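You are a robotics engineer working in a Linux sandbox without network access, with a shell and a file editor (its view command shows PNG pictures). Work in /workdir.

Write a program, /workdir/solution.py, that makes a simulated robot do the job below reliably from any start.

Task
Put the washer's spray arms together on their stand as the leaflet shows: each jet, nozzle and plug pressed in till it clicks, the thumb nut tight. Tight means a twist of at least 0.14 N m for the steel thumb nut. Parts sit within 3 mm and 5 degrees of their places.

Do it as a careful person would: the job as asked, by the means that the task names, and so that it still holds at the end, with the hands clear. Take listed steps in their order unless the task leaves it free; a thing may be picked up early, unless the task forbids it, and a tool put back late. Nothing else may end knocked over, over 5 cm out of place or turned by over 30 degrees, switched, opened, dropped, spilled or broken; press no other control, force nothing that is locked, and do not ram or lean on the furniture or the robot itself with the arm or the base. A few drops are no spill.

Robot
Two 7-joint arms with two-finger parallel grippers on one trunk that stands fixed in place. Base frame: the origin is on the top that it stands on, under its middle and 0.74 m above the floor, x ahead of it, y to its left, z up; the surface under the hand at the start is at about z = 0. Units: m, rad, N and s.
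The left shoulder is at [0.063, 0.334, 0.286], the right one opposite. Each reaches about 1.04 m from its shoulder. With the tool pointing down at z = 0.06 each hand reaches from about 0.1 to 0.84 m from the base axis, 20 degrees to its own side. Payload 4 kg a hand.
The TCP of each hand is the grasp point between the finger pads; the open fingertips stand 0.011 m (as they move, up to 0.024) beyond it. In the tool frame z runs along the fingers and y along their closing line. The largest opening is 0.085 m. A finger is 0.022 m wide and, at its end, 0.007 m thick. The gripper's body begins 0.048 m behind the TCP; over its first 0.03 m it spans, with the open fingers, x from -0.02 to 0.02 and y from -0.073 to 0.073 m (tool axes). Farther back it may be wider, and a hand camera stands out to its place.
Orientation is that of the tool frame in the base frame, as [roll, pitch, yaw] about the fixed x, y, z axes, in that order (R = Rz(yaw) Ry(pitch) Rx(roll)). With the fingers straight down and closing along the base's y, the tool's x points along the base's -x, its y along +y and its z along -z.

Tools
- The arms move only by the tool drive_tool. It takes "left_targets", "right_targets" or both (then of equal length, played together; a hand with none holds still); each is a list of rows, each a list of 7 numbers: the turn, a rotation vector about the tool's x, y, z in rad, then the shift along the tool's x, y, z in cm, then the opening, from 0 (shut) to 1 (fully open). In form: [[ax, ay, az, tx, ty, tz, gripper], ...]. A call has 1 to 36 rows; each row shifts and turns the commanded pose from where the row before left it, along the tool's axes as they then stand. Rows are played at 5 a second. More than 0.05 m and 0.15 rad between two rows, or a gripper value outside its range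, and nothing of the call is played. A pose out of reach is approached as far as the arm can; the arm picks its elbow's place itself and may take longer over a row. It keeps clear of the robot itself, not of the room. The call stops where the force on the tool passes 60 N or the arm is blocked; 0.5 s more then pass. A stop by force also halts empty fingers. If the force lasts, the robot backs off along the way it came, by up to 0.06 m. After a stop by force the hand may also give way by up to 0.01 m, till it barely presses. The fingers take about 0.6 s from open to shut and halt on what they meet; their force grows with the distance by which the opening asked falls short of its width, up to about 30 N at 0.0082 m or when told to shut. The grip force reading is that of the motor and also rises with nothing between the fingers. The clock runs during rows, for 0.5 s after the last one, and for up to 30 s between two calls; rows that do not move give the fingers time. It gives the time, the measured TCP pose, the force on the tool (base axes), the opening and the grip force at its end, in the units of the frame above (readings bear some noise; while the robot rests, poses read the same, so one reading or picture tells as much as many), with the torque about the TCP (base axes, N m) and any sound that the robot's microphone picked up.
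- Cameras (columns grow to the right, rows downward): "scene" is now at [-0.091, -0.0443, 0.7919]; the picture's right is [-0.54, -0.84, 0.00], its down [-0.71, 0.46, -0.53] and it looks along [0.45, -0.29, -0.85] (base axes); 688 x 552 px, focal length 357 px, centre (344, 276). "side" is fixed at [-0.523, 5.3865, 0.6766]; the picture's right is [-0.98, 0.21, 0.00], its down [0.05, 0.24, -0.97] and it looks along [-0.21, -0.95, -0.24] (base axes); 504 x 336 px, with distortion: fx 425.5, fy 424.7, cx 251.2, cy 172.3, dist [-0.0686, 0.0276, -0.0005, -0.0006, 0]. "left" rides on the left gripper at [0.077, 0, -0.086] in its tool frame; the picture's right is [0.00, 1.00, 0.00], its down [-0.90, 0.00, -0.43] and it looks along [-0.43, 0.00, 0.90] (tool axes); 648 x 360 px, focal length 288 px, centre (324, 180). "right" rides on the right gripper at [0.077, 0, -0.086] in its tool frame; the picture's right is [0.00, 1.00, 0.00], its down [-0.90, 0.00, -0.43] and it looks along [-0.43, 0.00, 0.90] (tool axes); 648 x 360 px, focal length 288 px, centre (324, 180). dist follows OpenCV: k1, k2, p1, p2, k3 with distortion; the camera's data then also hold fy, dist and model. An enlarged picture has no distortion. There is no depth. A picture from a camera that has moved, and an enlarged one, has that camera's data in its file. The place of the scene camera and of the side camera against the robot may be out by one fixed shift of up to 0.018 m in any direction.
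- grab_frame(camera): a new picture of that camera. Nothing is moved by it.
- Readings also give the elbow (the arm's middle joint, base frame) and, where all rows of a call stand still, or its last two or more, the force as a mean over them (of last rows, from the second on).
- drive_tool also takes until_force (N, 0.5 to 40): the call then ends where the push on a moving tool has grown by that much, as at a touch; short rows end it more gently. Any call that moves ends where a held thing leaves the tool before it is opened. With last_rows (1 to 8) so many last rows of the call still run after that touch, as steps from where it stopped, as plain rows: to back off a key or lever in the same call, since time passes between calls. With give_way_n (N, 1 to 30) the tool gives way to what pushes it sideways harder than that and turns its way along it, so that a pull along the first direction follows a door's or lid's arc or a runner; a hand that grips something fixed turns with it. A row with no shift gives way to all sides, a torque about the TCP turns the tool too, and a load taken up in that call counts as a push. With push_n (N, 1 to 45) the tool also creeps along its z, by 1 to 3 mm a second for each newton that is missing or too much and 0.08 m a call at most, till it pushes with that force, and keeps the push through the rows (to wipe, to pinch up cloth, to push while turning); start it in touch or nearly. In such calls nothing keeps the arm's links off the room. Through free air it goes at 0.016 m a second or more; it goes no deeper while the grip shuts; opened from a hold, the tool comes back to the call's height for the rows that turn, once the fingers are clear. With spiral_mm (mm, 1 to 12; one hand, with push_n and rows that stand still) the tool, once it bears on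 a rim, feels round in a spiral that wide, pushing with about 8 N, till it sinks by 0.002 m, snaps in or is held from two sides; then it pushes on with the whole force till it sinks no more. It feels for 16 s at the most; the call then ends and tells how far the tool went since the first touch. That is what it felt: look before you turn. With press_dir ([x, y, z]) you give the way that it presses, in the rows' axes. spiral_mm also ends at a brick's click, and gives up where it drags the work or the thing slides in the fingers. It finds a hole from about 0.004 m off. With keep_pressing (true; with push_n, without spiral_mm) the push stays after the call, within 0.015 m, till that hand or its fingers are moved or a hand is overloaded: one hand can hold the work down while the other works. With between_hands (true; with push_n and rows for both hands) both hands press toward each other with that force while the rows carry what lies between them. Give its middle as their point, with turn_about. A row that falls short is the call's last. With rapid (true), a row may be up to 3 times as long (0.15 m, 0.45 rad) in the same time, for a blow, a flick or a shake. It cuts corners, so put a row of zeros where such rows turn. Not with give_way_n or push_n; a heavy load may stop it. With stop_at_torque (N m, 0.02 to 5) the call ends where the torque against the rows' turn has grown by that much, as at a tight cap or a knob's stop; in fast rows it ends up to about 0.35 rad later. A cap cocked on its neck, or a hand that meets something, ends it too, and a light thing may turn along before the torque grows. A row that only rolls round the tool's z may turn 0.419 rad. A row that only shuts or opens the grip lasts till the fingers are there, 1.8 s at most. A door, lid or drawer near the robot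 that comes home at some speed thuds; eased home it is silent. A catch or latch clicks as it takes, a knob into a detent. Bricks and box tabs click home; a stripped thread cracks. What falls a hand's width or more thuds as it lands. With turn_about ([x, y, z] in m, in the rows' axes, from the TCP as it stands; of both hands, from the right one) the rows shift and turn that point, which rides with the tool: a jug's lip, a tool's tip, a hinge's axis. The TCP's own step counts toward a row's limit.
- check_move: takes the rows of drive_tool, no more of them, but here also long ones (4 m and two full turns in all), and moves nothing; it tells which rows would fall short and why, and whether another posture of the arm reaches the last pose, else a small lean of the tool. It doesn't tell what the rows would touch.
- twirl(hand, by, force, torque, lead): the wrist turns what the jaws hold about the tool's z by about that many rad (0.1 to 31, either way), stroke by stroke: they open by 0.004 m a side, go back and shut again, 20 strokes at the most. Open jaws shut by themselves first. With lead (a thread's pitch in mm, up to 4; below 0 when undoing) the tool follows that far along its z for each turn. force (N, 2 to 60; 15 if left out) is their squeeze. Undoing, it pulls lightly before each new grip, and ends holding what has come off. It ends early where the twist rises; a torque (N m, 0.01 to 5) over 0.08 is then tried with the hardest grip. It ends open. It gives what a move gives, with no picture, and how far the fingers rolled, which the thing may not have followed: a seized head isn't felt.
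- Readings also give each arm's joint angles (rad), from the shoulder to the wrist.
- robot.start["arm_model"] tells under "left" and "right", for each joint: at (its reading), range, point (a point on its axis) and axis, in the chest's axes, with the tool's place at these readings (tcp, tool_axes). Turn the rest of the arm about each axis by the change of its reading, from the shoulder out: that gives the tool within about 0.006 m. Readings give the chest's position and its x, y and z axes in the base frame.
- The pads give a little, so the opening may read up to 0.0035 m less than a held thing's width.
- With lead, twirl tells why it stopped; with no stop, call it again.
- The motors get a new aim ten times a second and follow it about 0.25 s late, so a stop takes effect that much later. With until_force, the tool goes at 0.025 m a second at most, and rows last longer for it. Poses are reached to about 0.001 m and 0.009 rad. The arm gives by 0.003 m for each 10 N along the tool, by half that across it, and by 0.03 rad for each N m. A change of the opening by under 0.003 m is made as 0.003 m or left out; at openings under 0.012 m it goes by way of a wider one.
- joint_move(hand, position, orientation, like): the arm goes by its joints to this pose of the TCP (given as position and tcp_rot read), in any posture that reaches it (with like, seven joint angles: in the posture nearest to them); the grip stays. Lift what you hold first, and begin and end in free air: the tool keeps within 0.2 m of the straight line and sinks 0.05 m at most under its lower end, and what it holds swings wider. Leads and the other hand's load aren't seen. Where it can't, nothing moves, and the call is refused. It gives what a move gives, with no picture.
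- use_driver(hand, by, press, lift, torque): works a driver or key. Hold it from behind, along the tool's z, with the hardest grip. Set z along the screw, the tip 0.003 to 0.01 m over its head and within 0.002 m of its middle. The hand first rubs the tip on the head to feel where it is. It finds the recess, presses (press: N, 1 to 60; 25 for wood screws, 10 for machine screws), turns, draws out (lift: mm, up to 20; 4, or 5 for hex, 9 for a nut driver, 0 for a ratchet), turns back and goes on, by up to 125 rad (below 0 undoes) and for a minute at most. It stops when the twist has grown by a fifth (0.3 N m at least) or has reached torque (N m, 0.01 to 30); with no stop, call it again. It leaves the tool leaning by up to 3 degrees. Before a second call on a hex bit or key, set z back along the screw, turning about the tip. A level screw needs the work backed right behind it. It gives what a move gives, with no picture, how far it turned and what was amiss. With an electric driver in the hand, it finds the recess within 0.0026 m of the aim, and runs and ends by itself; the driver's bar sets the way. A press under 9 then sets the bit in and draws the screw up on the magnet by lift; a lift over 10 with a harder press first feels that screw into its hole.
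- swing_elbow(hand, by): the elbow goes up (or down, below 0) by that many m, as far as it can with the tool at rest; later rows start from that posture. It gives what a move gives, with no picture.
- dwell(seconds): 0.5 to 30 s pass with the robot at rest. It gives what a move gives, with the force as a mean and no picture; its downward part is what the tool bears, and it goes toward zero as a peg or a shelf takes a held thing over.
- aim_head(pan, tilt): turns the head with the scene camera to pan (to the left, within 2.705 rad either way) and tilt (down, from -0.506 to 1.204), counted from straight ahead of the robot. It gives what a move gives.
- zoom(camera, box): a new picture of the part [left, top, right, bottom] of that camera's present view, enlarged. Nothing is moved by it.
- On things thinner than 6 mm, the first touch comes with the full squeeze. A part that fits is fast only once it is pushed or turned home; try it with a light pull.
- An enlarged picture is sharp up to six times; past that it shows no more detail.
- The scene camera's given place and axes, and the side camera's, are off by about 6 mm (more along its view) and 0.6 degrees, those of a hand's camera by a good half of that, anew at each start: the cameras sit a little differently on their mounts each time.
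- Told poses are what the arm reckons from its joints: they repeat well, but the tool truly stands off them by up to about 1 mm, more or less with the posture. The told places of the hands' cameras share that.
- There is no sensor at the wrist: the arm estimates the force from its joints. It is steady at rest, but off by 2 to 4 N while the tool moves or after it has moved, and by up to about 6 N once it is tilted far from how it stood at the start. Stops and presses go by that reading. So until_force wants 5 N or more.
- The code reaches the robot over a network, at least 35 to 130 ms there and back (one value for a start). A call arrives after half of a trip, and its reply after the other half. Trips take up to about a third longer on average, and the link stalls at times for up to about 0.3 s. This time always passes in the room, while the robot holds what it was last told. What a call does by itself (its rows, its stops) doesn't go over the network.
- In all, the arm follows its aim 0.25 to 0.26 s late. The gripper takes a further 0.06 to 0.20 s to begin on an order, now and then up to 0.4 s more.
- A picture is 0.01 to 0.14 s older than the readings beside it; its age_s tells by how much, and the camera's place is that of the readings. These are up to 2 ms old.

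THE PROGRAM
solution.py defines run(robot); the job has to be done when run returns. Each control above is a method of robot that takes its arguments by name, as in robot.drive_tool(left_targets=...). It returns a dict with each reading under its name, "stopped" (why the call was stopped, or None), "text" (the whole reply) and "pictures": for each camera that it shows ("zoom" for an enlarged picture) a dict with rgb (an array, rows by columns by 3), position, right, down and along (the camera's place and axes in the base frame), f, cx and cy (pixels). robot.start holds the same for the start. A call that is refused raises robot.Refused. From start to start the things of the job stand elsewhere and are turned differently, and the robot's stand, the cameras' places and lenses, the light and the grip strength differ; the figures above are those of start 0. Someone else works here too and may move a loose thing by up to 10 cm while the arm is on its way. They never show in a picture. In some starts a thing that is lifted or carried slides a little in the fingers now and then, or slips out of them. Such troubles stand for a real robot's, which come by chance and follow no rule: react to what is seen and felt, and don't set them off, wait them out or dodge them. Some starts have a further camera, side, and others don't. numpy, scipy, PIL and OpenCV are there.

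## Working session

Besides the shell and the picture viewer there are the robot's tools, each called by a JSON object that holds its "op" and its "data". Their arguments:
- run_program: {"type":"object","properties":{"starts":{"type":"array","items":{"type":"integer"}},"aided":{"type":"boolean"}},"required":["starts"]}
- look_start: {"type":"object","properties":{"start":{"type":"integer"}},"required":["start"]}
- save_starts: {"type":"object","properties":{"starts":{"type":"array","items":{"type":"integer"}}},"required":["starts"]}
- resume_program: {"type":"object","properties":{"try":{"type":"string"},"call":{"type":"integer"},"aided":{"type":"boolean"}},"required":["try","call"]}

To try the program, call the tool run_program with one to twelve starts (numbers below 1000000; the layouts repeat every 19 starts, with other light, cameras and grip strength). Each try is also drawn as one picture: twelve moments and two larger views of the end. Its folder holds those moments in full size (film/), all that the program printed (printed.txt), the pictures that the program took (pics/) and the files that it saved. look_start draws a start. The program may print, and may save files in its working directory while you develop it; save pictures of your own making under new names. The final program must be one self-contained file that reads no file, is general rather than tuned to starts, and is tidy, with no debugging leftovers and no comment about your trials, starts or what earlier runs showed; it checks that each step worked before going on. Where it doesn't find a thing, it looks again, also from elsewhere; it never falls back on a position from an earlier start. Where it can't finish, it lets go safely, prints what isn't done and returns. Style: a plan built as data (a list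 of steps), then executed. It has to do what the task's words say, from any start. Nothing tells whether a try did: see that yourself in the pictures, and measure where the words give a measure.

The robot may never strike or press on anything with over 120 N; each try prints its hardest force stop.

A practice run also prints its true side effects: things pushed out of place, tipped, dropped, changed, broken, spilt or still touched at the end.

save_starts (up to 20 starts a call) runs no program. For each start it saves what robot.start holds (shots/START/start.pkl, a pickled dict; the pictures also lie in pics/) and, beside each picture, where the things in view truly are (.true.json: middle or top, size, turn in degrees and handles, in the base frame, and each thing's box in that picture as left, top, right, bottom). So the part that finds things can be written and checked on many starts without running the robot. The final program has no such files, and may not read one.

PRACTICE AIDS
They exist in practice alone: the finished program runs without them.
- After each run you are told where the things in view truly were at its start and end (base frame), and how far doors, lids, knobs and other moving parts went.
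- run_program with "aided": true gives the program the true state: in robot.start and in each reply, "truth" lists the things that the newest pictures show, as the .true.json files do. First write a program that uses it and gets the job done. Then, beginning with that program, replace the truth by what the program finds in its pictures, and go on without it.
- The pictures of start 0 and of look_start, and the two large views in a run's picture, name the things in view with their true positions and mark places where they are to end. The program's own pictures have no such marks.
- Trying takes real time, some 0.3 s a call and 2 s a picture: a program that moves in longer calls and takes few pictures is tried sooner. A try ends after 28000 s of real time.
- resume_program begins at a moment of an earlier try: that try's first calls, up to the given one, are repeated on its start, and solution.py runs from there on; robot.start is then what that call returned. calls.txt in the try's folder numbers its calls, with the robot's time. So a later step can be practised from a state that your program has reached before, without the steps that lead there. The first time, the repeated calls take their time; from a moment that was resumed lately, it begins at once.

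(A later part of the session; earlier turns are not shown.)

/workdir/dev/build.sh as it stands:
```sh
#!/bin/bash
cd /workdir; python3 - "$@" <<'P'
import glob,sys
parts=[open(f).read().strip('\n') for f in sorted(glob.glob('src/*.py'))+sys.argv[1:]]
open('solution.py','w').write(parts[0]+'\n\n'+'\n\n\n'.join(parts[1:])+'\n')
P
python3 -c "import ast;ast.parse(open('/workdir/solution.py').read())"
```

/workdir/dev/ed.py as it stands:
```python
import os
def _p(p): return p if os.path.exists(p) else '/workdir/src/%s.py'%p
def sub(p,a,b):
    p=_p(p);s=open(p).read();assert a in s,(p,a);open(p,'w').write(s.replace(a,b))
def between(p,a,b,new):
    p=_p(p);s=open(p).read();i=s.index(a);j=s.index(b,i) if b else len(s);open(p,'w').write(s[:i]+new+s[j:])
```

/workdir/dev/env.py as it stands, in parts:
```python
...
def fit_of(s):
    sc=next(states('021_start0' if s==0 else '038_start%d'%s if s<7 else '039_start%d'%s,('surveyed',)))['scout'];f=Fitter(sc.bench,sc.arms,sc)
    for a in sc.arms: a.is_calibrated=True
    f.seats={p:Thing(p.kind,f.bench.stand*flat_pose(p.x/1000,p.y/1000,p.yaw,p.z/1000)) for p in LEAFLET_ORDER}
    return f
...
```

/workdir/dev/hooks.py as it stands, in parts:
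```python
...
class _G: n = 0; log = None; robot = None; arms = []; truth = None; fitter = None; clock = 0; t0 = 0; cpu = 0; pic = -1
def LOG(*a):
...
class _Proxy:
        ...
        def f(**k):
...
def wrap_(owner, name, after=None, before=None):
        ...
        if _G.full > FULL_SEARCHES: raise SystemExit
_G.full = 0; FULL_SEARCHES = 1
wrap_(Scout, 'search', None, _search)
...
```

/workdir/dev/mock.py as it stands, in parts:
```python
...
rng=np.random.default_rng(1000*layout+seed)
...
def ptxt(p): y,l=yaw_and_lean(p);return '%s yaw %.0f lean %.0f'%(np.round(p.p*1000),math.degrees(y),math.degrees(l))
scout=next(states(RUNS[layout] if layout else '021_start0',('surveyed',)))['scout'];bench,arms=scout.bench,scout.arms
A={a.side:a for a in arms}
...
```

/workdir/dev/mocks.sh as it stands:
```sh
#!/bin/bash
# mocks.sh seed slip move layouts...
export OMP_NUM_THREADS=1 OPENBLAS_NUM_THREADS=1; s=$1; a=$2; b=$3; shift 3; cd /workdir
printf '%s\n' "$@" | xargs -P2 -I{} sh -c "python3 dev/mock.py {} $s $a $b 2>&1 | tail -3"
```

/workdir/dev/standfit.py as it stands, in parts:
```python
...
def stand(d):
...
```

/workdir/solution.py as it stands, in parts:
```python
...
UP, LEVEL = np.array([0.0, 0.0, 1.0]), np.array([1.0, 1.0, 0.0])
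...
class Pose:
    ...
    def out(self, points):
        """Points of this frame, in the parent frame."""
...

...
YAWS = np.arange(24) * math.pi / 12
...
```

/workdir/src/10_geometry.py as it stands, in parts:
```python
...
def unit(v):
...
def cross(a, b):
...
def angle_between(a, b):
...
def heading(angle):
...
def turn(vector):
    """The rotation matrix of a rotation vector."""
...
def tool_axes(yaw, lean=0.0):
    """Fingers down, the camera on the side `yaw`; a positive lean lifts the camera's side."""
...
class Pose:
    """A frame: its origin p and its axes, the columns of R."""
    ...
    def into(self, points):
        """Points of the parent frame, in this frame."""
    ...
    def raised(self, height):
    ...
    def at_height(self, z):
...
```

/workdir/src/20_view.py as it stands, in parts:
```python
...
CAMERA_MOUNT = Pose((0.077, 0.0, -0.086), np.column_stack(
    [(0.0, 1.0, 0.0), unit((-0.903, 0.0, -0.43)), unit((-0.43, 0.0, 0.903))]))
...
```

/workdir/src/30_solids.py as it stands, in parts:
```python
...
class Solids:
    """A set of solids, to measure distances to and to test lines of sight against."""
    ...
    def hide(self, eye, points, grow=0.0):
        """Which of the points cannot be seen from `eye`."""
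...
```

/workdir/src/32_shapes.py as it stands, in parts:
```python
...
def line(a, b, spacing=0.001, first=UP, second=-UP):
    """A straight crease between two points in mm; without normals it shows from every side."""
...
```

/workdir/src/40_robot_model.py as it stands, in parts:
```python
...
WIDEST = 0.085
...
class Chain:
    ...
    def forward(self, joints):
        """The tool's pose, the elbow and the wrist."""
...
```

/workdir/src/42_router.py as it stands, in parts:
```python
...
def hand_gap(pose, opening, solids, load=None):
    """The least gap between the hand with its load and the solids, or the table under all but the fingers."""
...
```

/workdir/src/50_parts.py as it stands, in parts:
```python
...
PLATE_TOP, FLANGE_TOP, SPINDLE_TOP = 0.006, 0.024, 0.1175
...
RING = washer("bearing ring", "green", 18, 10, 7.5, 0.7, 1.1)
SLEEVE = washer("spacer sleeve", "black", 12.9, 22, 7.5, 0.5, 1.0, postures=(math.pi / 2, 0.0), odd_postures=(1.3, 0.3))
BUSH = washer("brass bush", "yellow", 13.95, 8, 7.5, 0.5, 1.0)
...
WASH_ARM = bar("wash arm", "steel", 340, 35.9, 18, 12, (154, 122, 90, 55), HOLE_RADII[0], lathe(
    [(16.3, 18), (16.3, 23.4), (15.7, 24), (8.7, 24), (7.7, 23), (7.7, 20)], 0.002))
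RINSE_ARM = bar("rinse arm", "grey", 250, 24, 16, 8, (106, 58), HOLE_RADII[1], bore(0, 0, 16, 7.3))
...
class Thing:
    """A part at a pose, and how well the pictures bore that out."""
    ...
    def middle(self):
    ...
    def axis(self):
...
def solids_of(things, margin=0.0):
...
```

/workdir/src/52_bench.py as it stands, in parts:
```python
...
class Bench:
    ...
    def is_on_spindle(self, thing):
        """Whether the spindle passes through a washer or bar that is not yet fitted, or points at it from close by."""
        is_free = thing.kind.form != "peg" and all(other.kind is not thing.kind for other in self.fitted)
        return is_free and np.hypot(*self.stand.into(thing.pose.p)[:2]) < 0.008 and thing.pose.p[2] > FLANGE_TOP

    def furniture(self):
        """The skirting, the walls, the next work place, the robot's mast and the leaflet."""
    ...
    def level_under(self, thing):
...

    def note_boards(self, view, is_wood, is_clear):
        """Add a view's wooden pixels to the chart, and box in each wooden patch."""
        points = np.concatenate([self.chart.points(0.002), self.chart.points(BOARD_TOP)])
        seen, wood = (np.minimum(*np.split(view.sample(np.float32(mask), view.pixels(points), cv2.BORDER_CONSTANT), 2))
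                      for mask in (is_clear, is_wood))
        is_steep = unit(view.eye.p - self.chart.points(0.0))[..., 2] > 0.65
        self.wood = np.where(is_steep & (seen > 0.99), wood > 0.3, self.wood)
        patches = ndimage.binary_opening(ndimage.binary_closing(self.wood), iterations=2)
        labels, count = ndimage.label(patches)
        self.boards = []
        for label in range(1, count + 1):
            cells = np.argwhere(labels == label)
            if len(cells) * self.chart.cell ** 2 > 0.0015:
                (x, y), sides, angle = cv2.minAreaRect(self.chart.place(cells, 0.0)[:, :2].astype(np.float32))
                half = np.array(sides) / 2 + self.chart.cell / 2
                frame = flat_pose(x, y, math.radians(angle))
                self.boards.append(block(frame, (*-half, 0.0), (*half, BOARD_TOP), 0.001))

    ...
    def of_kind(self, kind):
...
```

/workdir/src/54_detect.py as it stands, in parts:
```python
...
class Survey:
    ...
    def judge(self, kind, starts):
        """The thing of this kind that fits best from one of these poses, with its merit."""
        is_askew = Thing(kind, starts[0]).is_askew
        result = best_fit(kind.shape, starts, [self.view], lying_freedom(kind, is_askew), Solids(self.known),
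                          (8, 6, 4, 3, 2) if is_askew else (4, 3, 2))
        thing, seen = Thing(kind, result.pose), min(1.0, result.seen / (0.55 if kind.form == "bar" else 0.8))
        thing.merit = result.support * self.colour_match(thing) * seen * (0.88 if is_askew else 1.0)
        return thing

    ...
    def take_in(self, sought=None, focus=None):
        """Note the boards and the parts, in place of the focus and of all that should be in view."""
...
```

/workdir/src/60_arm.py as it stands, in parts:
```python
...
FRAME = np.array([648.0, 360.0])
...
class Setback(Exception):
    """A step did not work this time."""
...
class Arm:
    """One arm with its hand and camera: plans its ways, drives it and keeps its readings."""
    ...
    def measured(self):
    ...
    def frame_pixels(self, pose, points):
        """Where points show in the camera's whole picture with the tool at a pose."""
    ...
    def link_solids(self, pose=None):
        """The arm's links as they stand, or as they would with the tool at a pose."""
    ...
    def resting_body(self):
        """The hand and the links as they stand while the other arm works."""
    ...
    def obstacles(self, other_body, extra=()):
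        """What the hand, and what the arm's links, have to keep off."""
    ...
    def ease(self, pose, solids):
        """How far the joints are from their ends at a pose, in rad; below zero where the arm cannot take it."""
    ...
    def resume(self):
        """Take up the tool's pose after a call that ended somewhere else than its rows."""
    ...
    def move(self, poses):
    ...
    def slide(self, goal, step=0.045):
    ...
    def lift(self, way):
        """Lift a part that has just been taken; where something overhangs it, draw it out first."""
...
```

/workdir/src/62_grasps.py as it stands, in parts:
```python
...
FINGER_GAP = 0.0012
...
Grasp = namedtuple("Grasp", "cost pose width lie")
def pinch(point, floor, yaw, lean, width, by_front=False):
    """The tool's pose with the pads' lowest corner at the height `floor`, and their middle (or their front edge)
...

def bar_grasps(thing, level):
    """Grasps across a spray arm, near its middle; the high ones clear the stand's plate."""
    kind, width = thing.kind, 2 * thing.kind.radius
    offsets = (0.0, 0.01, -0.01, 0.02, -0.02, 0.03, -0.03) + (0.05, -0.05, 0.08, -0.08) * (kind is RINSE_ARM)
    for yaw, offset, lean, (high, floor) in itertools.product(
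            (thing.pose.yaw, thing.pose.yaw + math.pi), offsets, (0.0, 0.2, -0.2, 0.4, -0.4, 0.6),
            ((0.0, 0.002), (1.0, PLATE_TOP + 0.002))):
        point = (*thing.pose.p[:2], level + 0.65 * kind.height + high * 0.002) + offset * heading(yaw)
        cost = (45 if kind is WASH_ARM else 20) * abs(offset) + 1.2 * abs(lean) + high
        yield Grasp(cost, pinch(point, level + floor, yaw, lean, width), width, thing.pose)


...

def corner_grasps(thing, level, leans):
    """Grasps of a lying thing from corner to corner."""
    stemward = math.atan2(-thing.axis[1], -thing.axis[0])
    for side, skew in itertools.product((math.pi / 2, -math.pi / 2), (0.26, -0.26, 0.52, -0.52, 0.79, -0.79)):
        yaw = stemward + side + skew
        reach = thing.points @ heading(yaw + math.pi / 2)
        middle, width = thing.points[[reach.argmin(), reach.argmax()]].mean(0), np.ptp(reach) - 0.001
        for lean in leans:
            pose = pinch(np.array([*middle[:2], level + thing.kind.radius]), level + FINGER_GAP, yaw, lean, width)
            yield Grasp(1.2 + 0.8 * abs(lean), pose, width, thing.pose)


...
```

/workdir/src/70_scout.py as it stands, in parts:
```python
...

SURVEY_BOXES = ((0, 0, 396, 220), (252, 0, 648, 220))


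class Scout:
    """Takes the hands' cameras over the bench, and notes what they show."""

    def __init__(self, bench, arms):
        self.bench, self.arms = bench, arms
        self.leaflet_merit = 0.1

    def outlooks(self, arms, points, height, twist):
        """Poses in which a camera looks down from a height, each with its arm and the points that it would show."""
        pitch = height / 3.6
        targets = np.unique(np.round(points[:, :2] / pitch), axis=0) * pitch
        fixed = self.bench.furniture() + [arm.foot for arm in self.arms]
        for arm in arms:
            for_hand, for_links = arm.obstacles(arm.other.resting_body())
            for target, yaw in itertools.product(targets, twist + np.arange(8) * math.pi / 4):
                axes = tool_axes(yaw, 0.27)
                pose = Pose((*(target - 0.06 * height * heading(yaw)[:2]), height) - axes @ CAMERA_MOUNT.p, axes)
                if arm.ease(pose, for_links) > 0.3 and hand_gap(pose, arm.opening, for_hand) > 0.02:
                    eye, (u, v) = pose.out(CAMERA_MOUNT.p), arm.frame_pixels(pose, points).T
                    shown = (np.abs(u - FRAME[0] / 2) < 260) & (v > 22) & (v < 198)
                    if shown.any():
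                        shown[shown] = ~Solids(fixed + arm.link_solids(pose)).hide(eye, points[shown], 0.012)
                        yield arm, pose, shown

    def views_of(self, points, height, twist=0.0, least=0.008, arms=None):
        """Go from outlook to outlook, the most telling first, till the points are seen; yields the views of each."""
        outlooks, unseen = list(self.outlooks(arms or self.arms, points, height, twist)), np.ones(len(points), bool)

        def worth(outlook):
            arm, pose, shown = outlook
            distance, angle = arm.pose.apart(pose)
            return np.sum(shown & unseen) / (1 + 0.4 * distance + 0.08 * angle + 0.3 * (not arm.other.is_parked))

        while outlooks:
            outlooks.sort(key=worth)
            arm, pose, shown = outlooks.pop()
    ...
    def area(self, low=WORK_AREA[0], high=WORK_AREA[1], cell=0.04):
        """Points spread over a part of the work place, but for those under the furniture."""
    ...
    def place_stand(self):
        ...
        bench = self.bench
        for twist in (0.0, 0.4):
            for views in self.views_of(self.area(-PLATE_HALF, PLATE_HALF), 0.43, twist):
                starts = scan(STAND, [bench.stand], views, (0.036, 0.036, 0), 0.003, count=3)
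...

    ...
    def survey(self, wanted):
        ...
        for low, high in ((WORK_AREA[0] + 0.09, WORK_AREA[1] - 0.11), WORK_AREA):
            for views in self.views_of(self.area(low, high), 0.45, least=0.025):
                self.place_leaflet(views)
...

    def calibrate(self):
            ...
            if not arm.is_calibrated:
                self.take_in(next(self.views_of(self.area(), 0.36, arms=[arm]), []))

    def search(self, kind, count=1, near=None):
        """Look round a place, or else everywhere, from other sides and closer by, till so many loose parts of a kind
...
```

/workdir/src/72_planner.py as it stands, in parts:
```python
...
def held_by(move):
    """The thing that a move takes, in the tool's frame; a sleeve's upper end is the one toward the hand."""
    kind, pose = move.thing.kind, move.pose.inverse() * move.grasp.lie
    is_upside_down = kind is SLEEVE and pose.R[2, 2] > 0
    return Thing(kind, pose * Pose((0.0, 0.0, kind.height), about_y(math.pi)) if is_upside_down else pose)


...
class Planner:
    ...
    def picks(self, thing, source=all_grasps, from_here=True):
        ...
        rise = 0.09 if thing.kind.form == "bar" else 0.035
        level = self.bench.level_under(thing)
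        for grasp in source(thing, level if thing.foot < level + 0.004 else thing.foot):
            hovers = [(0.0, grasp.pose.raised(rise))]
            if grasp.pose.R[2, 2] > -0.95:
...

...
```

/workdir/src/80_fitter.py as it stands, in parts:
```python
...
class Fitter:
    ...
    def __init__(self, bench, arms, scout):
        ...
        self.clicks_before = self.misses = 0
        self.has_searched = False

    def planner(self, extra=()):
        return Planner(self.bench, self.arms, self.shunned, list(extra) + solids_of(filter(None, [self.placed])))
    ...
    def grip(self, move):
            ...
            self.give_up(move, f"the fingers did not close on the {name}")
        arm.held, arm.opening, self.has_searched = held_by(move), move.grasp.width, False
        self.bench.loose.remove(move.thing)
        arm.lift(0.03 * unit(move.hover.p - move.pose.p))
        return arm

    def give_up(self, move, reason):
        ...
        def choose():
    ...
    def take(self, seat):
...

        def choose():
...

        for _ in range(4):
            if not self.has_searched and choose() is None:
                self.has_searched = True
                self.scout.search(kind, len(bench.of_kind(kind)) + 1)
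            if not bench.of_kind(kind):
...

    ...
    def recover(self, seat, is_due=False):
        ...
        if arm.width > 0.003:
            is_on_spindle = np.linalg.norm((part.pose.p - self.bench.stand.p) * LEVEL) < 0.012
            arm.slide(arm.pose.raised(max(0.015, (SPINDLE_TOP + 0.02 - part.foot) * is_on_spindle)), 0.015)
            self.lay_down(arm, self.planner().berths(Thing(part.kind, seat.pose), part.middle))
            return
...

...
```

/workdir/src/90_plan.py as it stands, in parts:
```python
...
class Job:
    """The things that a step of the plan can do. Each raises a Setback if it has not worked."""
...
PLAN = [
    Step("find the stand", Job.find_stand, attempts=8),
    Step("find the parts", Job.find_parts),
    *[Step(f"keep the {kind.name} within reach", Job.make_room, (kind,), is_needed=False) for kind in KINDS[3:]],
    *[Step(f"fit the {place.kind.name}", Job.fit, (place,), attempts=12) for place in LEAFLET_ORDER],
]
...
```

```bash
cd /workdir && cat > /tmp/e5.py <<'E'
exec(open('/workdir/dev/ed.py').read())
sub('54_detect', '(0.88 if is_askew', '(0.85 if is_askew')
between('62_grasps', 'def bar_grasps(', 'def corner_grasps(', '''def drawn_straight(thing, point, yaw):
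    """A part's pose once fingers that close on a point of it, across `yaw`, have set its axis square to their line."""
    closing = heading(yaw + math.pi / 2)
    square = thing.axis - (thing.axis @ closing) * closing
    rotation = turn(angle_between(thing.axis, square) * unit(cross(thing.axis, square)))
    return Pose(point, rotation) * Pose(-point) * thing.pose


def bar_grasps(thing, level):
    """Grasps across a spray arm, near its middle; the high ones clear the stand's plate."""
    kind, width = thing.kind, 2 * thing.kind.radius
    offsets = (0.0, 0.01, -0.01, 0.02, -0.02, 0.03, -0.03) + (0.05, -0.05, 0.08, -0.08) * (kind is RINSE_ARM)
    lie = drawn_straight(thing, thing.middle, thing.pose.yaw)
    for yaw, offset, lean, (high, floor) in itertools.product(
            (thing.pose.yaw, thing.pose.yaw + math.pi), offsets, (0.0, 0.2, -0.2, 0.4, -0.4, 0.6),
            ((0.0, 0.002), (1.0, PLATE_TOP + 0.002))):
        under = thing.pose.at_height(level).out((offset, 0.0, 0.0))
        pose = pinch(under + (0.65 * kind.height + high * 0.002) * UP, under[2] + floor, yaw, lean, width)
        yield Grasp((45 if kind is WASH_ARM else 20) * abs(offset) + 1.2 * abs(lean) + high, pose, width, lie)


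def upright_grasps(thing, level, leans):
    kind, width = thing.kind, 2 * thing.kind.radius
    floor = level + max(0.0015, kind.height - 0.012)
    point = np.array([*thing.middle[:2], (floor + 2 * (level + kind.height)) / 3])
    for yaw in YAWS:
        lie = drawn_straight(thing, thing.middle, yaw)
        yield from (Grasp(abs(lean), pinch(point, floor, yaw, lean, width), width, lie) for lean in leans)


def axis_point(thing, level, z):
    """A point on the axis of a thing that lies on its side at a level."""
    return thing.pose.out((0.0, 0.0, z)) + (level - thing.foot) * UP


def lying_grasps(thing, level, leans):
    """Grasps across the barrel, also a little askew, and from end to end."""
    kind, width, centre = thing.kind, 2 * thing.kind.radius, axis_point(thing, level, thing.kind.barrel / 2)
    stemward, floor = math.atan2(-thing.axis[1], -thing.axis[0]), max(level + FINGER_GAP, centre[2] - 0.55 * kind.height)
    for side, skew, lean in itertools.product((0.0, math.pi), (0.0, 0.2, -0.2, 0.38, -0.38), leans):
        yaw = stemward + side + skew
        yield Grasp(0.8 * abs(lean) + 3 * abs(skew), pinch(centre, floor, yaw, lean, width), width,
                    drawn_straight(thing, centre, yaw))
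    length = kind.height + kind.stem
    for side, lean in itertools.product((math.pi / 2, -math.pi / 2), leans) if abs(thing.axis[2]) < 0.2 else ():
        pose = pinch(axis_point(thing, level, kind.height - length / 2), floor, stemward + side, lean, length)
        yield Grasp(0.7 + 0.8 * abs(lean), pose, length, thing.pose)


''')
sub('72_planner', '''a sleeve's upper end is the one toward the hand."""''', '''a plain ring's upper end is the one toward the hand."""''')
sub('72_planner', '''    is_upside_down = kind is SLEEVE and pose.R[2, 2] > 0''', '''    is_upside_down = kind in (RING, SLEEVE, BUSH) and pose.R[2, 2] > 0''')
sub('72_planner', '''        level = self.bench.level_under(thing)
        for grasp in source(thing, level if thing.foot < level + 0.004 else thing.foot):
''', '''        for grasp in source(thing, self.bench.footing(thing)):
''')
sub('52_bench', '''    def note_boards(''', '''    def footing(self, thing):
        """The level from which the grasps of a thing are reckoned."""
        level = self.level_under(thing)
        if thing.is_askew:
            return max(level, thing.foot if thing.is_lying else thing.middle[2] - thing.kind.height / 2)
        return level if thing.foot < level + 0.004 else thing.foot

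    def note_boards(''')
sub('80_fitter', '''        arm.lift(0.03 * unit(move.hover.p - move.pose.p))
        return arm
''', '''        if not self.draw_off(arm):
            arm.lift(0.03 * unit(move.hover.p - move.pose.p))
        return arm

    def draw_off(self, arm):
        """Lift a held part clear of the spindle. Tells whether it was on it."""
        part = Thing(arm.held.kind, arm.pose * arm.held.pose)
        is_threaded = self.bench.is_on_spindle(part)
        if is_threaded:
            arm.slide(arm.pose.raised(max(0.015, SPINDLE_TOP + 0.02 - part.foot)), 0.015)
        return is_threaded
''')
sub('80_fitter', '''            is_on_spindle = np.linalg.norm((part.pose.p - self.bench.stand.p) * LEVEL) < 0.012
            arm.slide(arm.pose.raised(max(0.015, (SPINDLE_TOP + 0.02 - part.foot) * is_on_spindle)), 0.015)
''', '''            if not self.draw_off(arm):
                arm.slide(arm.pose.raised(0.015), 0.015)
''')
sub('52_bench', '''< 0.008 and thing.pose.p[2] > FLANGE_TOP''', '''< 0.01 and thing.pose.p[2] > 0.02''')
E
python3 /tmp/e5.py; sed -n 1,140p src/40_robot_model.py | grep -n "def \|^[A-Z]"; cat src/42_router.py
```

```text
3:WIDEST = 0.085
4:PAD_HALF_WIDTH, PAD_THICKNESS, PAD_LENGTH = 0.011, 0.007, 0.0375
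5:LINK_RADII = (0.056, 0.052, 0.048)
6:JOINT_STIFFNESS = np.array([1100.0] * 4 + [500.0] * 3)
7:TOOL_GIVE = np.diag([0.00015, 0.00015, 0.0003])
10:def fingertip(opening):
15:def finger_solids(opening):
26:def palm_solids(opening):
44:def wrist_solids():
55:def hand_balls(opening_mm):
67:    def __init__(self, model, chest):
78:    def forward(self, joints):
87:    def posture(self, pose):
100:    def slack(self, joints):
109:    def give(self, joints, point):
115:    def links(self, joints):
121:def link_balls(links):
127:def yaw_and_lean(pose):
131:def straight(start, goal, step=0.045, angle=0.14):
# ---------------------------------------------------------------- finding a way for an arm

WAY_GAP, WAY_HEIGHT = 0.012, 0.05


def hand_gap(pose, opening, solids, load=None):
    """The least gap between the hand with its load and the solids, or the table under all but the fingers."""
    clusters = hand_balls(round(opening * 1000)) + ([] if load is None else [(load.points, 0.0)])
    gap = min(pose.out(points)[:, 2].min() - radius for points, radius in clusters[1:])
    for points, radius in clusters:
        if gap < 0:
            break
        gap = min(gap, solids.clearance(pose.out(points), radius))
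    return gap


class Router:
    """Finds ways, as stops between which all joints turn evenly, on which arm, hand and load keep in the clear."""

    def __init__(self, chain, opening, load, for_hand, for_links):
        self.chain, self.opening, self.load, self.for_hand, self.for_links = chain, opening, load, for_hand, for_links
        self.lowest = np.vstack([hand_balls(round(opening * 1000))[0][0]] + ([load.points] if load else []))

    def gap(self, pose):
        return hand_gap(pose, self.opening, self.for_hand, self.load)

    def room(self, joints):
        """The tool's pose in a posture; and the gaps round the hand, under it and round the links."""
        tool, links = self.chain.links(joints)
        return tool, np.array([self.gap(tool), tool.out(self.lowest)[:, 2].min(),
                               self.for_links.clearance(*link_balls(links))])

    def is_straight(self, joints, start, goal):
        """Whether the tool may simply go straight to a goal close by."""
        posture = self.chain.posture(goal)
        if posture is None or np.abs(posture - joints).max() > 0.6 or not start.is_near(goal, 0.06, 0.6):
            return False
        least = min(0.004, self.gap(start) - 0.0005, self.gap(goal) - 0.0005)
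        return all(self.gap(pose) >= least for pose in straight(start, goal, 0.006, 0.04))

    def is_free(self, first, last):
        """Whether there is room between two postures: near them as much as they have, and more farther on."""
        tools = [self.chain.forward(first + share * (last - first))[0] for share in np.linspace(0, 1, 5)]
        length = sum(np.dot(a.apart(b), (1.0, 0.2)) for a, b in zip(tools, tools[1:]))
        ends = [self.room(first), self.room(last)]
        shares = (1 - np.cos(math.pi * ticks(length + 0.05, 0.014))) / 2
        for share in itertools.chain(*(shares[k::4] for k in (2, 0, 1, 3))):
            tool, gaps = self.room(first + share * (last - first))
            needs = [room - 0.001 + np.linalg.norm(tool.p - end.p) * np.array([0.06, 0.3, 0.0]) for end, room in ends]
            if np.any(gaps < np.min(needs + [(WAY_GAP, WAY_HEIGHT, WAY_GAP)], axis=0)):
                return False
        return True

    def stops(self, poses):
        """Those of the poses at which the arm may stop on its way, each with its posture."""
        postures = [(pose, self.chain.posture(pose)) for pose in poses]
        return [(pose, joints) for pose, joints in postures
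                if self.chain.slack(joints) > 0.12 and self.room(joints)[1].min() > 0.003]

    def step_back(self, joints, pose):
        """A pose close by that is less cramped than a tight spot; None if the spot is not tight or there is none."""
        def comfort(posture):
            return np.minimum(self.room(posture)[1], (0.02, WAY_HEIGHT, 0.02)) @ (1.0, 0.2, 1.0)

        steps = [pose.shifted(0.03 * unit(way)) for way in itertools.product((-1, 0, 1), (-1, 0, 1), (0.2, 1))]
        stops = sorted(self.stops(steps), key=lambda stop: -comfort(stop[1]))
        least = comfort(joints) + 0.001
        return next((step for step, posture in stops
                     if comfort(posture) > least and self.is_straight(joints, pose, step)), None)

    def stops_over(self, pose):
        inward = unit(self.chain.shoulder - pose.p) * LEVEL
        return self.stops([pose.raised(height) for height in (0.035, 0.08, 0.14, 0.22)]
                          + [pose.shifted(-0.08 * pose.R[:, 2]), pose.shifted(0.1 * UP + 0.08 * inward)])

    def stops_between(self, first, last):
        """Stops with the fingers down, high over the bench."""
        poses = []
        for share, roll_share, (radius, height) in itertools.product(
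                (0.0, 0.5, 1.0), (0.0, 1.0), ((0.45, 0.22), (0.3, 0.3), (0.45, 0.38))):
            bearing = self.chain.sense * (first[0] + share * (last[0] - first[0]))
            roll = self.chain.sense * (first[6] + roll_share * (last[6] - first[6]))
            poses.append(Pose(self.chain.shoulder + radius * heading(bearing), tool_axes(bearing + roll)).at_height(height))
        return self.stops(poses)

    def ways(self, joints, start, goal):
        """Ways from a posture, in which the tool is at `start`, to a goal; the quickest first."""
        first, last = (start, joints), (goal, self.chain.posture(goal))
        if last[1] is None or self.gap(goal) < 0:
            return
        choices = [[[]] + [[stop] for stop in stops] for stops in (
            self.stops_over(start), self.stops_between(joints, last[1]), self.stops_over(goal))]
        ways = [list(zip([first, *up, *across, *down], [*up, *across, *down, last]))
                for up, across, down in itertools.product(*choices)]
        verdicts = {}
        for way in sorted(ways, key=lambda legs: sum(0.3 + np.abs(b[1] - a[1]).max() for a, b in legs)):
            for a, b in sorted(way, key=lambda leg: verdicts.get((leg[0][0], leg[1][0]), 0.5)):
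                if (a[0], b[0]) not in verdicts:
                    verdicts[a[0], b[0]] = self.is_free(a[1], b[1])
                if not verdicts[a[0], b[0]]:
                    break
            else:
                yield [stop for a, b in way for stop in self.pieces(a[1], b[1]) + [b]]

    def pieces(self, first, last):
        """Stops that part a long swing, so that the tool never strays far from a straight line."""
        for count in itertools.count(1):
            postures = np.linspace(first, last, 2 * count + 1)
            tools = [self.chain.forward(joints)[0] for joints in postures]
            strays = np.array([b.p - (a.p + c.p) / 2 for a, b, c in zip(tools[::2], tools[1::2], tools[2::2])])
            if np.linalg.norm(strays, axis=1).max() < 0.15 and strays[:, 2].min() > -0.035:
                return list(zip(tools, postures))[2:-1:2]
```

```bash
cd /workdir && cat > /tmp/e6.py <<'E'
exec(open('/workdir/dev/ed.py').read())
sub('62_grasps', '''    return thing.pose.out((0.0, 0.0, z)) + (level - thing.foot) * UP
''', '''    point = thing.pose.out((0.0, 0.0, z))
    return point if thing.is_askew else np.array([*point[:2], level + thing.kind.radius])
''')
between('70_scout', 'SURVEY_BOXES', '        def worth(outlook):', '''SURVEY_BOXES = ((0, 0, 396, 220), (252, 0, 648, 220))

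# How a camera is held to look round: its height, how far it looks ahead of straight down, and its turn.
Gaze = namedtuple("Gaze", "height slant twist", defaults=(0.06, 0.0))


class Scout:
    """Takes the hands' cameras over the bench, and notes what they show."""

    def __init__(self, bench, arms):
        self.bench, self.arms = bench, arms
        self.leaflet_merit = 0.1
        self.gazes = itertools.cycle([Gaze(height, slant, twist + more) for more in (0.0, 0.2) for height, slant, twist
                                      in ((0.42, 0.06, 0.4), (0.25, 0.8, 0.0), (0.28, 0.06, 0.0), (0.33, 0.4, 0.4))])

    def outlooks(self, arms, points, gaze):
        """Poses in which a camera looks down, each with its arm and the points that it would show."""
        pitch, ahead = gaze.height / 3.6, gaze.height * math.tan(gaze.slant)
        targets = np.unique(np.round(points[:, :2] / pitch), axis=0) * pitch
        fixed, fitted = self.bench.furniture() + [arm.foot for arm in self.arms], Solids(solids_of(self.bench.fitted))
        for arm in arms:
            for_hand, for_links = arm.obstacles(arm.other.resting_body())
            for target, yaw in itertools.product(targets, gaze.twist + YAWS[::3]):
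                axes = tool_axes(yaw, 0.21 + gaze.slant)
                pose = Pose((*(target - ahead * heading(yaw)[:2]), gaze.height) - axes @ CAMERA_MOUNT.p, axes)
                if arm.ease(pose, for_links) > 0.3 and hand_gap(pose, arm.opening, for_hand) > 0.02:
                    eye, (u, v) = pose.out(CAMERA_MOUNT.p), arm.frame_pixels(pose, points).T
                    shown = (np.abs(u - FRAME[0] / 2) < 260) & (v > 22) & (v < 198)
                    if shown.any():
                        screen = Solids(fixed + arm.link_solids(pose))
                        shown[shown] = ~screen.hide(eye, points[shown], 0.012) & ~fitted.hide(eye, points[shown], 0.003)
                        yield arm, pose, shown

    def views_of(self, points, gaze, least=0.008, arms=None):
        """Go from outlook to outlook, the most telling first, till the points are seen; yields the views of each."""
        outlooks, unseen = list(self.outlooks(arms or self.arms, points, gaze)), np.ones(len(points), bool)

''')
sub('70_scout', 'PLATE_HALF), 0.43, twist):', 'PLATE_HALF), Gaze(0.43, twist=twist)):')
sub('70_scout', 'self.area(low, high), 0.45, least', 'self.area(low, high), Gaze(0.45), least')
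sub('70_scout', 'self.area(), 0.36, arms', 'self.area(), Gaze(0.36), arms')
between('70_scout', '    def search(', None, '''    def search(self, kind, count, near=None):
        """Look round a place, or else everywhere and each time in another way, till so many loose parts of a kind
        are known."""
        if near is None:
            rounds = [(self.area(cell=0.03), next(self.gazes))]
        else:
            middle = self.bench.stand.into(near)[:2]
            rounds = [(self.area(middle - 0.14, middle + 0.14, 0.02), Gaze(0.36))]
        for points, gaze in rounds:
            for views in self.views_of(points, gaze):
                self.take_in(views, kind)
                if len(self.bench.of_kind(kind)) >= count:
                    return
''')
sub('80_fitter', '''        self.has_searched = False

''', '''
''')
sub('80_fitter', '''arm.held, arm.opening, self.has_searched = held_by(move), move.grasp.width, False''', '''arm.held, arm.opening = held_by(move), move.grasp.width''')
sub('80_fitter', '''            if not self.has_searched and choose() is None:
                self.has_searched = True
''', '''            if choose() is None:
                self.shunned = []
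''')
E
python3 /tmp/e6.py; grep -n "views_of\|outlooks(" src/* dev/*.py | cut -c1-140
```

```text
src/70_scout.py:18:    def outlooks(self, arms, points, gaze):
src/70_scout.py:36:    def views_of(self, points, gaze, least=0.008, arms=None):
src/70_scout.py:38:        outlooks, unseen = list(self.outlooks(arms or self.arms, points, gaze)), np.ones(len(points), bool)
src/70_scout.py:70:            for views in self.views_of(self.area(-PLATE_HALF, PLATE_HALF), Gaze(0.43, twist=twist)):
src/70_scout.py:94:            for views in self.views_of(self.area(low, high), Gaze(0.45), least=0.025):
src/70_scout.py:104:                self.take_in(next(self.views_of(self.area(), Gaze(0.36), arms=[arm]), []))
src/70_scout.py:115:            for views in self.views_of(points, gaze):
```

```bash
cd /workdir && cat > /tmp/e7.py <<'E'
exec(open('/workdir/dev/ed.py').read())
between('70_scout', '        if near is None:\n            rounds', None, '''        if near is None:
            points, gaze = self.area(cell=0.03), next(self.gazes)
        else:
            middle = self.bench.stand.into(near)[:2]
            points, gaze = self.area(middle - 0.14, middle + 0.14, 0.02), Gaze(0.36)
        for views in self.views_of(points, gaze):
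            self.take_in(views, kind)
            if len(self.bench.of_kind(kind)) >= count:
                return
''')
sub('/workdir/dev/hooks.py', "FULL_SEARCHES = 1", "FULL_SEARCHES = 4")
E
python3 /tmp/e7.py; cat dev/slips.py | head -30; for r in 038 039 040 041 042 043; do python3 dev/slips.py $r | grep -v '| $'; done | cut -c1-200; grep -h -B3 "left the tool" runs/04[1-3]*/log.txt | grep -i "travel\|>>" | cut -c1-170 | head -50
```

```text
import sys,glob,re
for pat in sys.argv[1:]:
  for run in sorted(glob.glob('/workdir/runs/%s*'%pat)):
    try: L=open(run+'/log.txt').read().split('\n')
    except: continue
    g=None;ng=0;out=[]
    for i,l in enumerate(L):
        if ' gripped ' in l: g=l.split();ng+=1
        if 'held thing left' in l and '!!' in l:
            w=l.split();nxt=next((x for x in L[i:i+12] if 'search' in x),'')
            out.append('%s(%d) +%dc +%ds %s'%(g[4] if g[3]!='black' else 'plug',ng,int(w[0][1:])-int(g[0][1:]),int(w[1][:-1])-int(g[1][:-1]),'J' if 'joint_move' in L[i-1] else 'D'))
    print(run.split('/')[-1],ng,'|',' ; '.join(out))
038_start1 32 | nut(31) +1c +2s J
038_start2 30 | jet(1) +2c +4s J ; jet(12) +2c +5s J ; nozzle(25) +19c +32s D
038_start5 30 | arm(21) +1c +2s J
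038_start6 26 | jet(10) +3c +7s J ; nozzle(20) +2c +9s J
041_start11 27 | jet(12) +1c +7s J
041_start12 28 | arm(19) +2c +3s J ; nozzle(25) +1c +1s J ; bush(28) +2c +5s J
041_start14 31 | nozzle(23) +2c +5s J ; nozzle(25) +2c +5s J
041_start3 28 | nut(28) +16c +19s D
041_start4 34 | nozzle(30) +2c +7s J ; nozzle(31) +44c +67s D ; nozzle(34) +28c +38s J
041_start5 20 | jet(10) +1c +3s J ; arm(20) +8c +19s J
041_start6 26 | nozzle(18) +61c +73s D ; nozzle(21) +33c +35s J ; nozzle(24) +2c +6s J
041_start7 23 | arm(8) +2c +4s J
041_start8 29 | jet(6) +2c +3s J ; jet(9) +2c +3s J
041_start9 13 | jet(5) +2c +11s J
042_start4 9 | arm(2) +1c +3s J
042_start6 10 | nozzle(6) +1c +2s J
043_start21 13 | plug(13) +2c +7s J
043_start22 29 | jet(5) +2c +5s J
043_start28 28 | jet(5) +2c +12s J ; jet(9) +1c +2s J ; jet(12) +3c +12s J
#443 759s >> joint_move {'hand': 'right', 'position': [0.12377160376079437, 0.09902523727229096, 0.10965697892027959], 'like': [1.2179078893388007, 0.7269575364371228, -0
#706 1182s >> joint_move {'hand': 'right', 'position': [0.33238404583063025, -0.10091835431301509, 0.16693254492465842], 'like': [0.5270288042132115, 0.5236265271941479, 
#915 1484s >> joint_move {'hand': 'left', 'position': [0.3102039082456958, -0.32704651206295104, 0.0921067474662918], 'like': [1.115619353732876, 1.0111964121850443, 0.0,
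#1013 1657s >> joint_move {'hand': 'right', 'position': [0.32699501206449255, -0.10329114279002707, 0.16548892474268476], 'like': [0.4674317679803688, 0.29717321901749905
#1024 1829s >> joint_move {'hand': 'right', 'position': [0.4490030413363107, -0.4209717483215949, 0.185439422538911], 'like': [-0.39486952768962913, 0.7386046762727877, 0
#1056 1895s >> joint_move {'hand': 'right', 'position': [0.4927337027982211, -0.3379198931615332, 0.17104477107270094], 'like': [0.2227730855518264, 0.8310945553805863, 0
#1088 1588s >> drive_tool {'until_force': 8.0} ["stopped in row 7 (right hand): the force on the tool changed by as much as was asked; the commanded pose now lies on the 
#1089 1589s >> drive_tool {} ['stopped in row 1 (right hand): the held thing left the tool; the commanded pose is now the measured one']
#1134 2047s >> joint_move {'hand': 'left', 'position': [0.17221246152011085, -0.06562405362810032, 0.13574774959484864], 'like': [1.298682818420218, 0.9215486217006819, 0
#1193 2148s >> drive_tool {} ['stopped in row 2 (left hand): the held thing left the tool; the commanded pose is now the measured one']
#1299 2322s >> joint_move {'hand': 'right', 'position': [0.18074688306829098, 0.05938299036948479, 0.12398506719522498], 'like': [0.9279565015567357, 0.7672562204054147, 
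#326 605s >> joint_move {'hand': 'left', 'position': [0.2943036559869386, 0.03842177176400278, 0.1953876894802022], 'like': [1.3455641546780346, 0.7341801247438678, 0.0, 
#753 1365s  travel right True [ 370.5 -151.2  171.2] yaw -180 lean -11 0.2s
#756 1371s >> joint_move {'hand': 'right', 'position': [0.3796194400956875, -0.14766042073689312, 0.17189731763148158], 'like': [0.4402719848930511, 0.424168289188132, 0.
#800 1223s  travel right True [ 267.5 -642.5   62.6] yaw -69 lean -15 0.1s
#808 1231s >> drive_tool {} ['stopped in row 2 (right hand): the held thing left the tool; the commanded pose is now the measured one']
#933 1393s >> joint_move {'hand': 'right', 'position': [0.49281530643268856, -0.4412695204872433, 0.18603754003944797], 'like': [-0.010186397372390426, 0.8197175663334433
#1061 1591s >> joint_move {'hand': 'right', 'position': [0.4907531917595988, -0.43500325838182763, 0.35808925906661765], 'like': [0.11524267048068008, 0.5450486025193106,
#170 434s >> joint_move {'hand': 'left', 'position': [0.32639542698874074, -0.1160329489602901, 0.164511206122446], 'like': [1.1306266629435282, 0.8901419723123029, 0.0, 
#177 358s >> joint_move {'hand': 'right', 'position': [0.45514379886578155, 0.027060374628315648, 0.1702716213616597], 'like': [0.8953756946611315, 0.9591503099894336, 0.
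#280 508s >> joint_move {'hand': 'right', 'position': [0.36356423728415316, 0.10590773858408602, 0.09396376553562884], 'like': [1.2382839069256029, 1.0539408984231984, 0.
#164 360s >> joint_move {'hand': 'left', 'position': [0.3622461847480898, 0.08459592002058369, 0.17225326404378843], 'like': [1.1608445534285887, 0.5179046950599666, 0.0,
#82 203s >> joint_move {'hand': 'right', 'position': [0.277710909001895, 0.06429620185101723, 0.2207586998193887], 'like': [1.07, 0.41409480827196576, 0.0, 1.623930767221
#196 392s >> joint_move {'hand': 'right', 'position': [0.48913732530074366, -0.6559495005928084, 0.19723869815269945], 'like': [-1.1159021756267191, 0.7057242623575526, 0
#552 950s >> joint_move {'hand': 'left', 'position': [0.38057186499835427, -0.291519531931901, 0.09245446578364565], 'like': [0.8309743898627441, 1.010137181242122, 0.0, 
#167 357s >> joint_move {'hand': 'right', 'position': [0.5087693734194046, -0.04363102256813256, 0.05877935381475529], 'like': [0.6295256302902279, 0.953812550794562, 0.0
#163 375s >> joint_move {'hand': 'left', 'position': [0.36297829769107354, 0.08389278974970799, 0.1721912362672538], 'like': [1.1577518065268797, 0.5185723508511164, 0.0,
#313 667s >> joint_move {'hand': 'left', 'position': [0.39063308511261896, 0.05663684452327494, 0.23216484784954794], 'like': [0.5591584924065756, 0.826208424095201, 0.0,
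#397 807s >> joint_move {'hand': 'left', 'position': [0.3788729346101674, 0.28848456747721457, 0.12780266493666367], 'like': [-0.3727837956361481, 0.5799034973706091, 0.0
```

```bash
cd /workdir && cat > dev/drop.py <<'E'
# development harness: lets parts fall on the way, to practise the recovery
import random, sys
class _D: doom = None; rng = random.Random(); drops = {}
DROP_P = {'peg': (0.5, 0.3, 0.1), 'washer': (0.9, 0.6, 0.2), 'bar': (0.9, 0.6, 0.2)}
def _doom(r, t, f, m):
    k = m.thing.kind; n = _D.drops.get((k.name, len(f.bench.fitted)), 0); _D.key = (k.name, len(f.bench.fitted))
    _D.doom = _D.rng.uniform(0.5, 11) if n < 3 and _D.rng.random() < DROP_P[k.form][n] else None
wrap_(Fitter, 'grip', _doom)
_call = Arm.call
def _let_fall(a):
    _D.doom = None; _D.drops[_D.key] = _D.drops.get(_D.key, 0) + 1
    w = min(1.0, (a.width + 0.009) / WIDEST)
    reply = _call(a, 'drive_tool', **{a.side + '_targets': [[0, 0, 0, 0, 0, 0, w]] * 3})
    reply = _call(a, 'drive_tool', **{a.side + '_targets': [[0, 0, 0, 0, 0, 0, 0]]})
    LOG('DROP', a.held.kind.name, 'at', a.bench.stand.into((a.measured() * a.held.pose).p) * 1000)
    return dict(reply, stopped='the held thing left the tool')
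def _drop_call(a, control, **k):
    if a.held and _D.doom is not None and control == 'joint_move':
        like = np.array(k['like']); T = np.abs(like - a.joints).max() / 0.4 + 0.7
        if _D.doom < T:
            q = a.joints + _D.doom / T * (like - a.joints); p = a.chain.forward(q)[0]
            try: _call(a, control, hand=a.side, position=p.p.tolist(), like=q.tolist(), orientation=Rotation.from_matrix(p.R).as_euler('xyz').tolist())
            except Refusal: pass
            return _let_fall(a)
        _D.doom -= T
    elif a.held and _D.doom is not None and control == 'check_move':
        if _D.doom < 2.5: _let_fall(a); a.resume(); raise Setback('the held thing left the tool')
        _D.doom = None
    return _call(a, control, **k)
Arm.call = _drop_call
def _after_search(r, t, s, kind, count=1, near=None):
    b = s.bench
    LOG(' searched', 'FOUND' if len(b.of_kind(kind)) >= count else 'MISSED', ['m%.2f %s el%.0f' % (x.merit, b.stand.into(x.middle) * 1000, math.degrees(math.asin(x.axis[2]))) for x in b.of_kind(kind)[-1:]])
wrap_(Scout, 'search', _after_search)
PLAN[:] = [s._replace(attempts=7, is_needed=s.arguments[0].kind.form != 'peg') if s.action is Job.fit else s for s in PLAN]
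FULL_SEARCHES = 9
_print = print
def print(*a):
    LOG('!!', *a)
    if not any(x in str(a[0]) for x in ('left the tool', 'has slipped')): builtins.print('#%d' % _G.n, *a)
LIMIT = 4500
E
dev/build.sh dev/hooks.py dev/stop.py dev/drop.py; cat dev/stop.py; (timeout 500 dev/mocks.sh 7 0.05 0.1 3 11) 2>&1 | tail
```

```text
STOP_AT = None
11 7 CRASH calls 162 clock 289 cpu 50 slips 2 moves 2 {}
3 7 CRASH calls 292 clock 575 cpu 96 slips 4 moves 0 {}
```

```bash
cd /workdir && tail -12 /tmp/mock/11_7.log | cut -c1-160; tail -6 /tmp/mock/3_7.log | cut -c1-160
```

```text
    ~~~~~~~~~~~~~~~~~^^^^^^^^^^^^^^^^^^^^^^^^^^^^^^^^^^^^
  File "/workdir/dev/mock.py", line 69, in <lambda>
    def deco(f): setattr(owner,name,lambda *a,**k:f(old,*a,**k))
                                                  ~^^^^^^^^^^^^
  File "/workdir/dev/mock.py", line 119, in _
    n=W.n;old(s,kind,count,near);LOG(' search',kind.name,count,near,'->',len(bench.of_kind(kind)),W.n-n)
          ~~~^^^^^^^^^^^^^^^^^^^
  File "/workdir/src/70_scout.py", line 110, in search
    points, gaze = self.area(cell=0.03), next(self.gazes)
                                              ^^^^^^^^^^
AttributeError: 'Scout' object has no attribute 'gazes'

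          ~~~^^^^^^^^^^^^^^^^^^^
  File "/workdir/src/70_scout.py", line 110, in search
    points, gaze = self.area(cell=0.03), next(self.gazes)
                                              ^^^^^^^^^^
AttributeError: 'Scout' object has no attribute 'gazes'
```

```bash
cd /workdir && sed -i "s/bench,arms=scout.bench,scout.arms$/bench,arms=scout.bench,scout.arms;scout=Scout(bench,arms)/" dev/mock.py && sed -i "s/\['scout'\];f=Fitter/['scout'];sc=Scout(sc.bench,sc.arms);f=Fitter/" dev/env.py && (timeout 560 dev/mocks.sh 7 0.05 0.1 3 11) 2>&1 | tail; grep -h "search" /tmp/mock/{3,11}_7.log | cut -c1-120
```

```text
/workdir/dev/mock.py:127: DeprecationWarning: Pickle, copy, and deepcopy support will be removed from itertools in Python 3.14.
  def save(tag,**k): _P(dumpf).dump(dict(tag=tag,n=W.n,fitter=job.fitter,seat=job.seat,truth=W.truth,**k));dumpf.flush()
3 7 OK calls 603 clock 1178 cpu 229 slips 7 moves 2 {'full search spacer sleeve': 1}
/workdir/dev/mock.py:127: DeprecationWarning: Pickle, copy, and deepcopy support will be removed from itertools in Python 3.14.
  def save(tag,**k): _P(dumpf).dump(dict(tag=tag,n=W.n,fitter=job.fitter,seat=job.seat,truth=W.truth,**k));dumpf.flush()
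11 7 FAIL fit the blue jet calls 678 clock 1596 cpu 460 slips 2 moves 2 {'full search blue jet': 10, 'no blue jet is to be seen': 1, 'there is no way to take the blue jet': 9}
#115  search blue jet 2 [ 0.272 -0.19   0.124] -> 2 3
#129  search blue jet 3 [ 0.43  -0.036  0.111] -> 3 3
#292  search spacer sleeve 1 [ 0.286 -0.719  0.076] -> 0 9
#304  search spacer sleeve 1 None -> 1 12
#395  search red nozzle 3 [ 0.466 -0.571  0.257] -> 3 3
#441  search red nozzle 2 [ 0.473 -0.368  0.16 ] -> 2 3
#468  search red nozzle 2 [ 0.466 -0.198  0.139] -> 2 3
#520  search red nozzle 1 [ 0.478 -0.237  0.013] -> 1 6
#570  search brass bush 1 [ 0.42  -0.489  0.004] -> 1 3
#8  search red nozzle 4 [ 0.365 -0.082  0.013] -> 4 3
#79  search blue jet 3 [0.62  0.403 0.008] -> 3 3
#128  search blue jet 2 [0.464 0.198 0.038] -> 1 9
#162  search blue jet 1 [0.333 0.031 0.198] -> 0 9
#209  search blue jet 1 None -> 0 47
#248  search blue jet 1 None -> 1 39
#311  search blue jet 2 None -> 1 63
#364  search blue jet 2 None -> 1 53
#407  search blue jet 2 None -> 1 43
#460  search blue jet 2 None -> 1 53
#532  search blue jet 2 None -> 1 72
#581  search blue jet 2 None -> 1 49
#619  search blue jet 2 None -> 1 38
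#678  search blue jet 2 None -> 1 59
```

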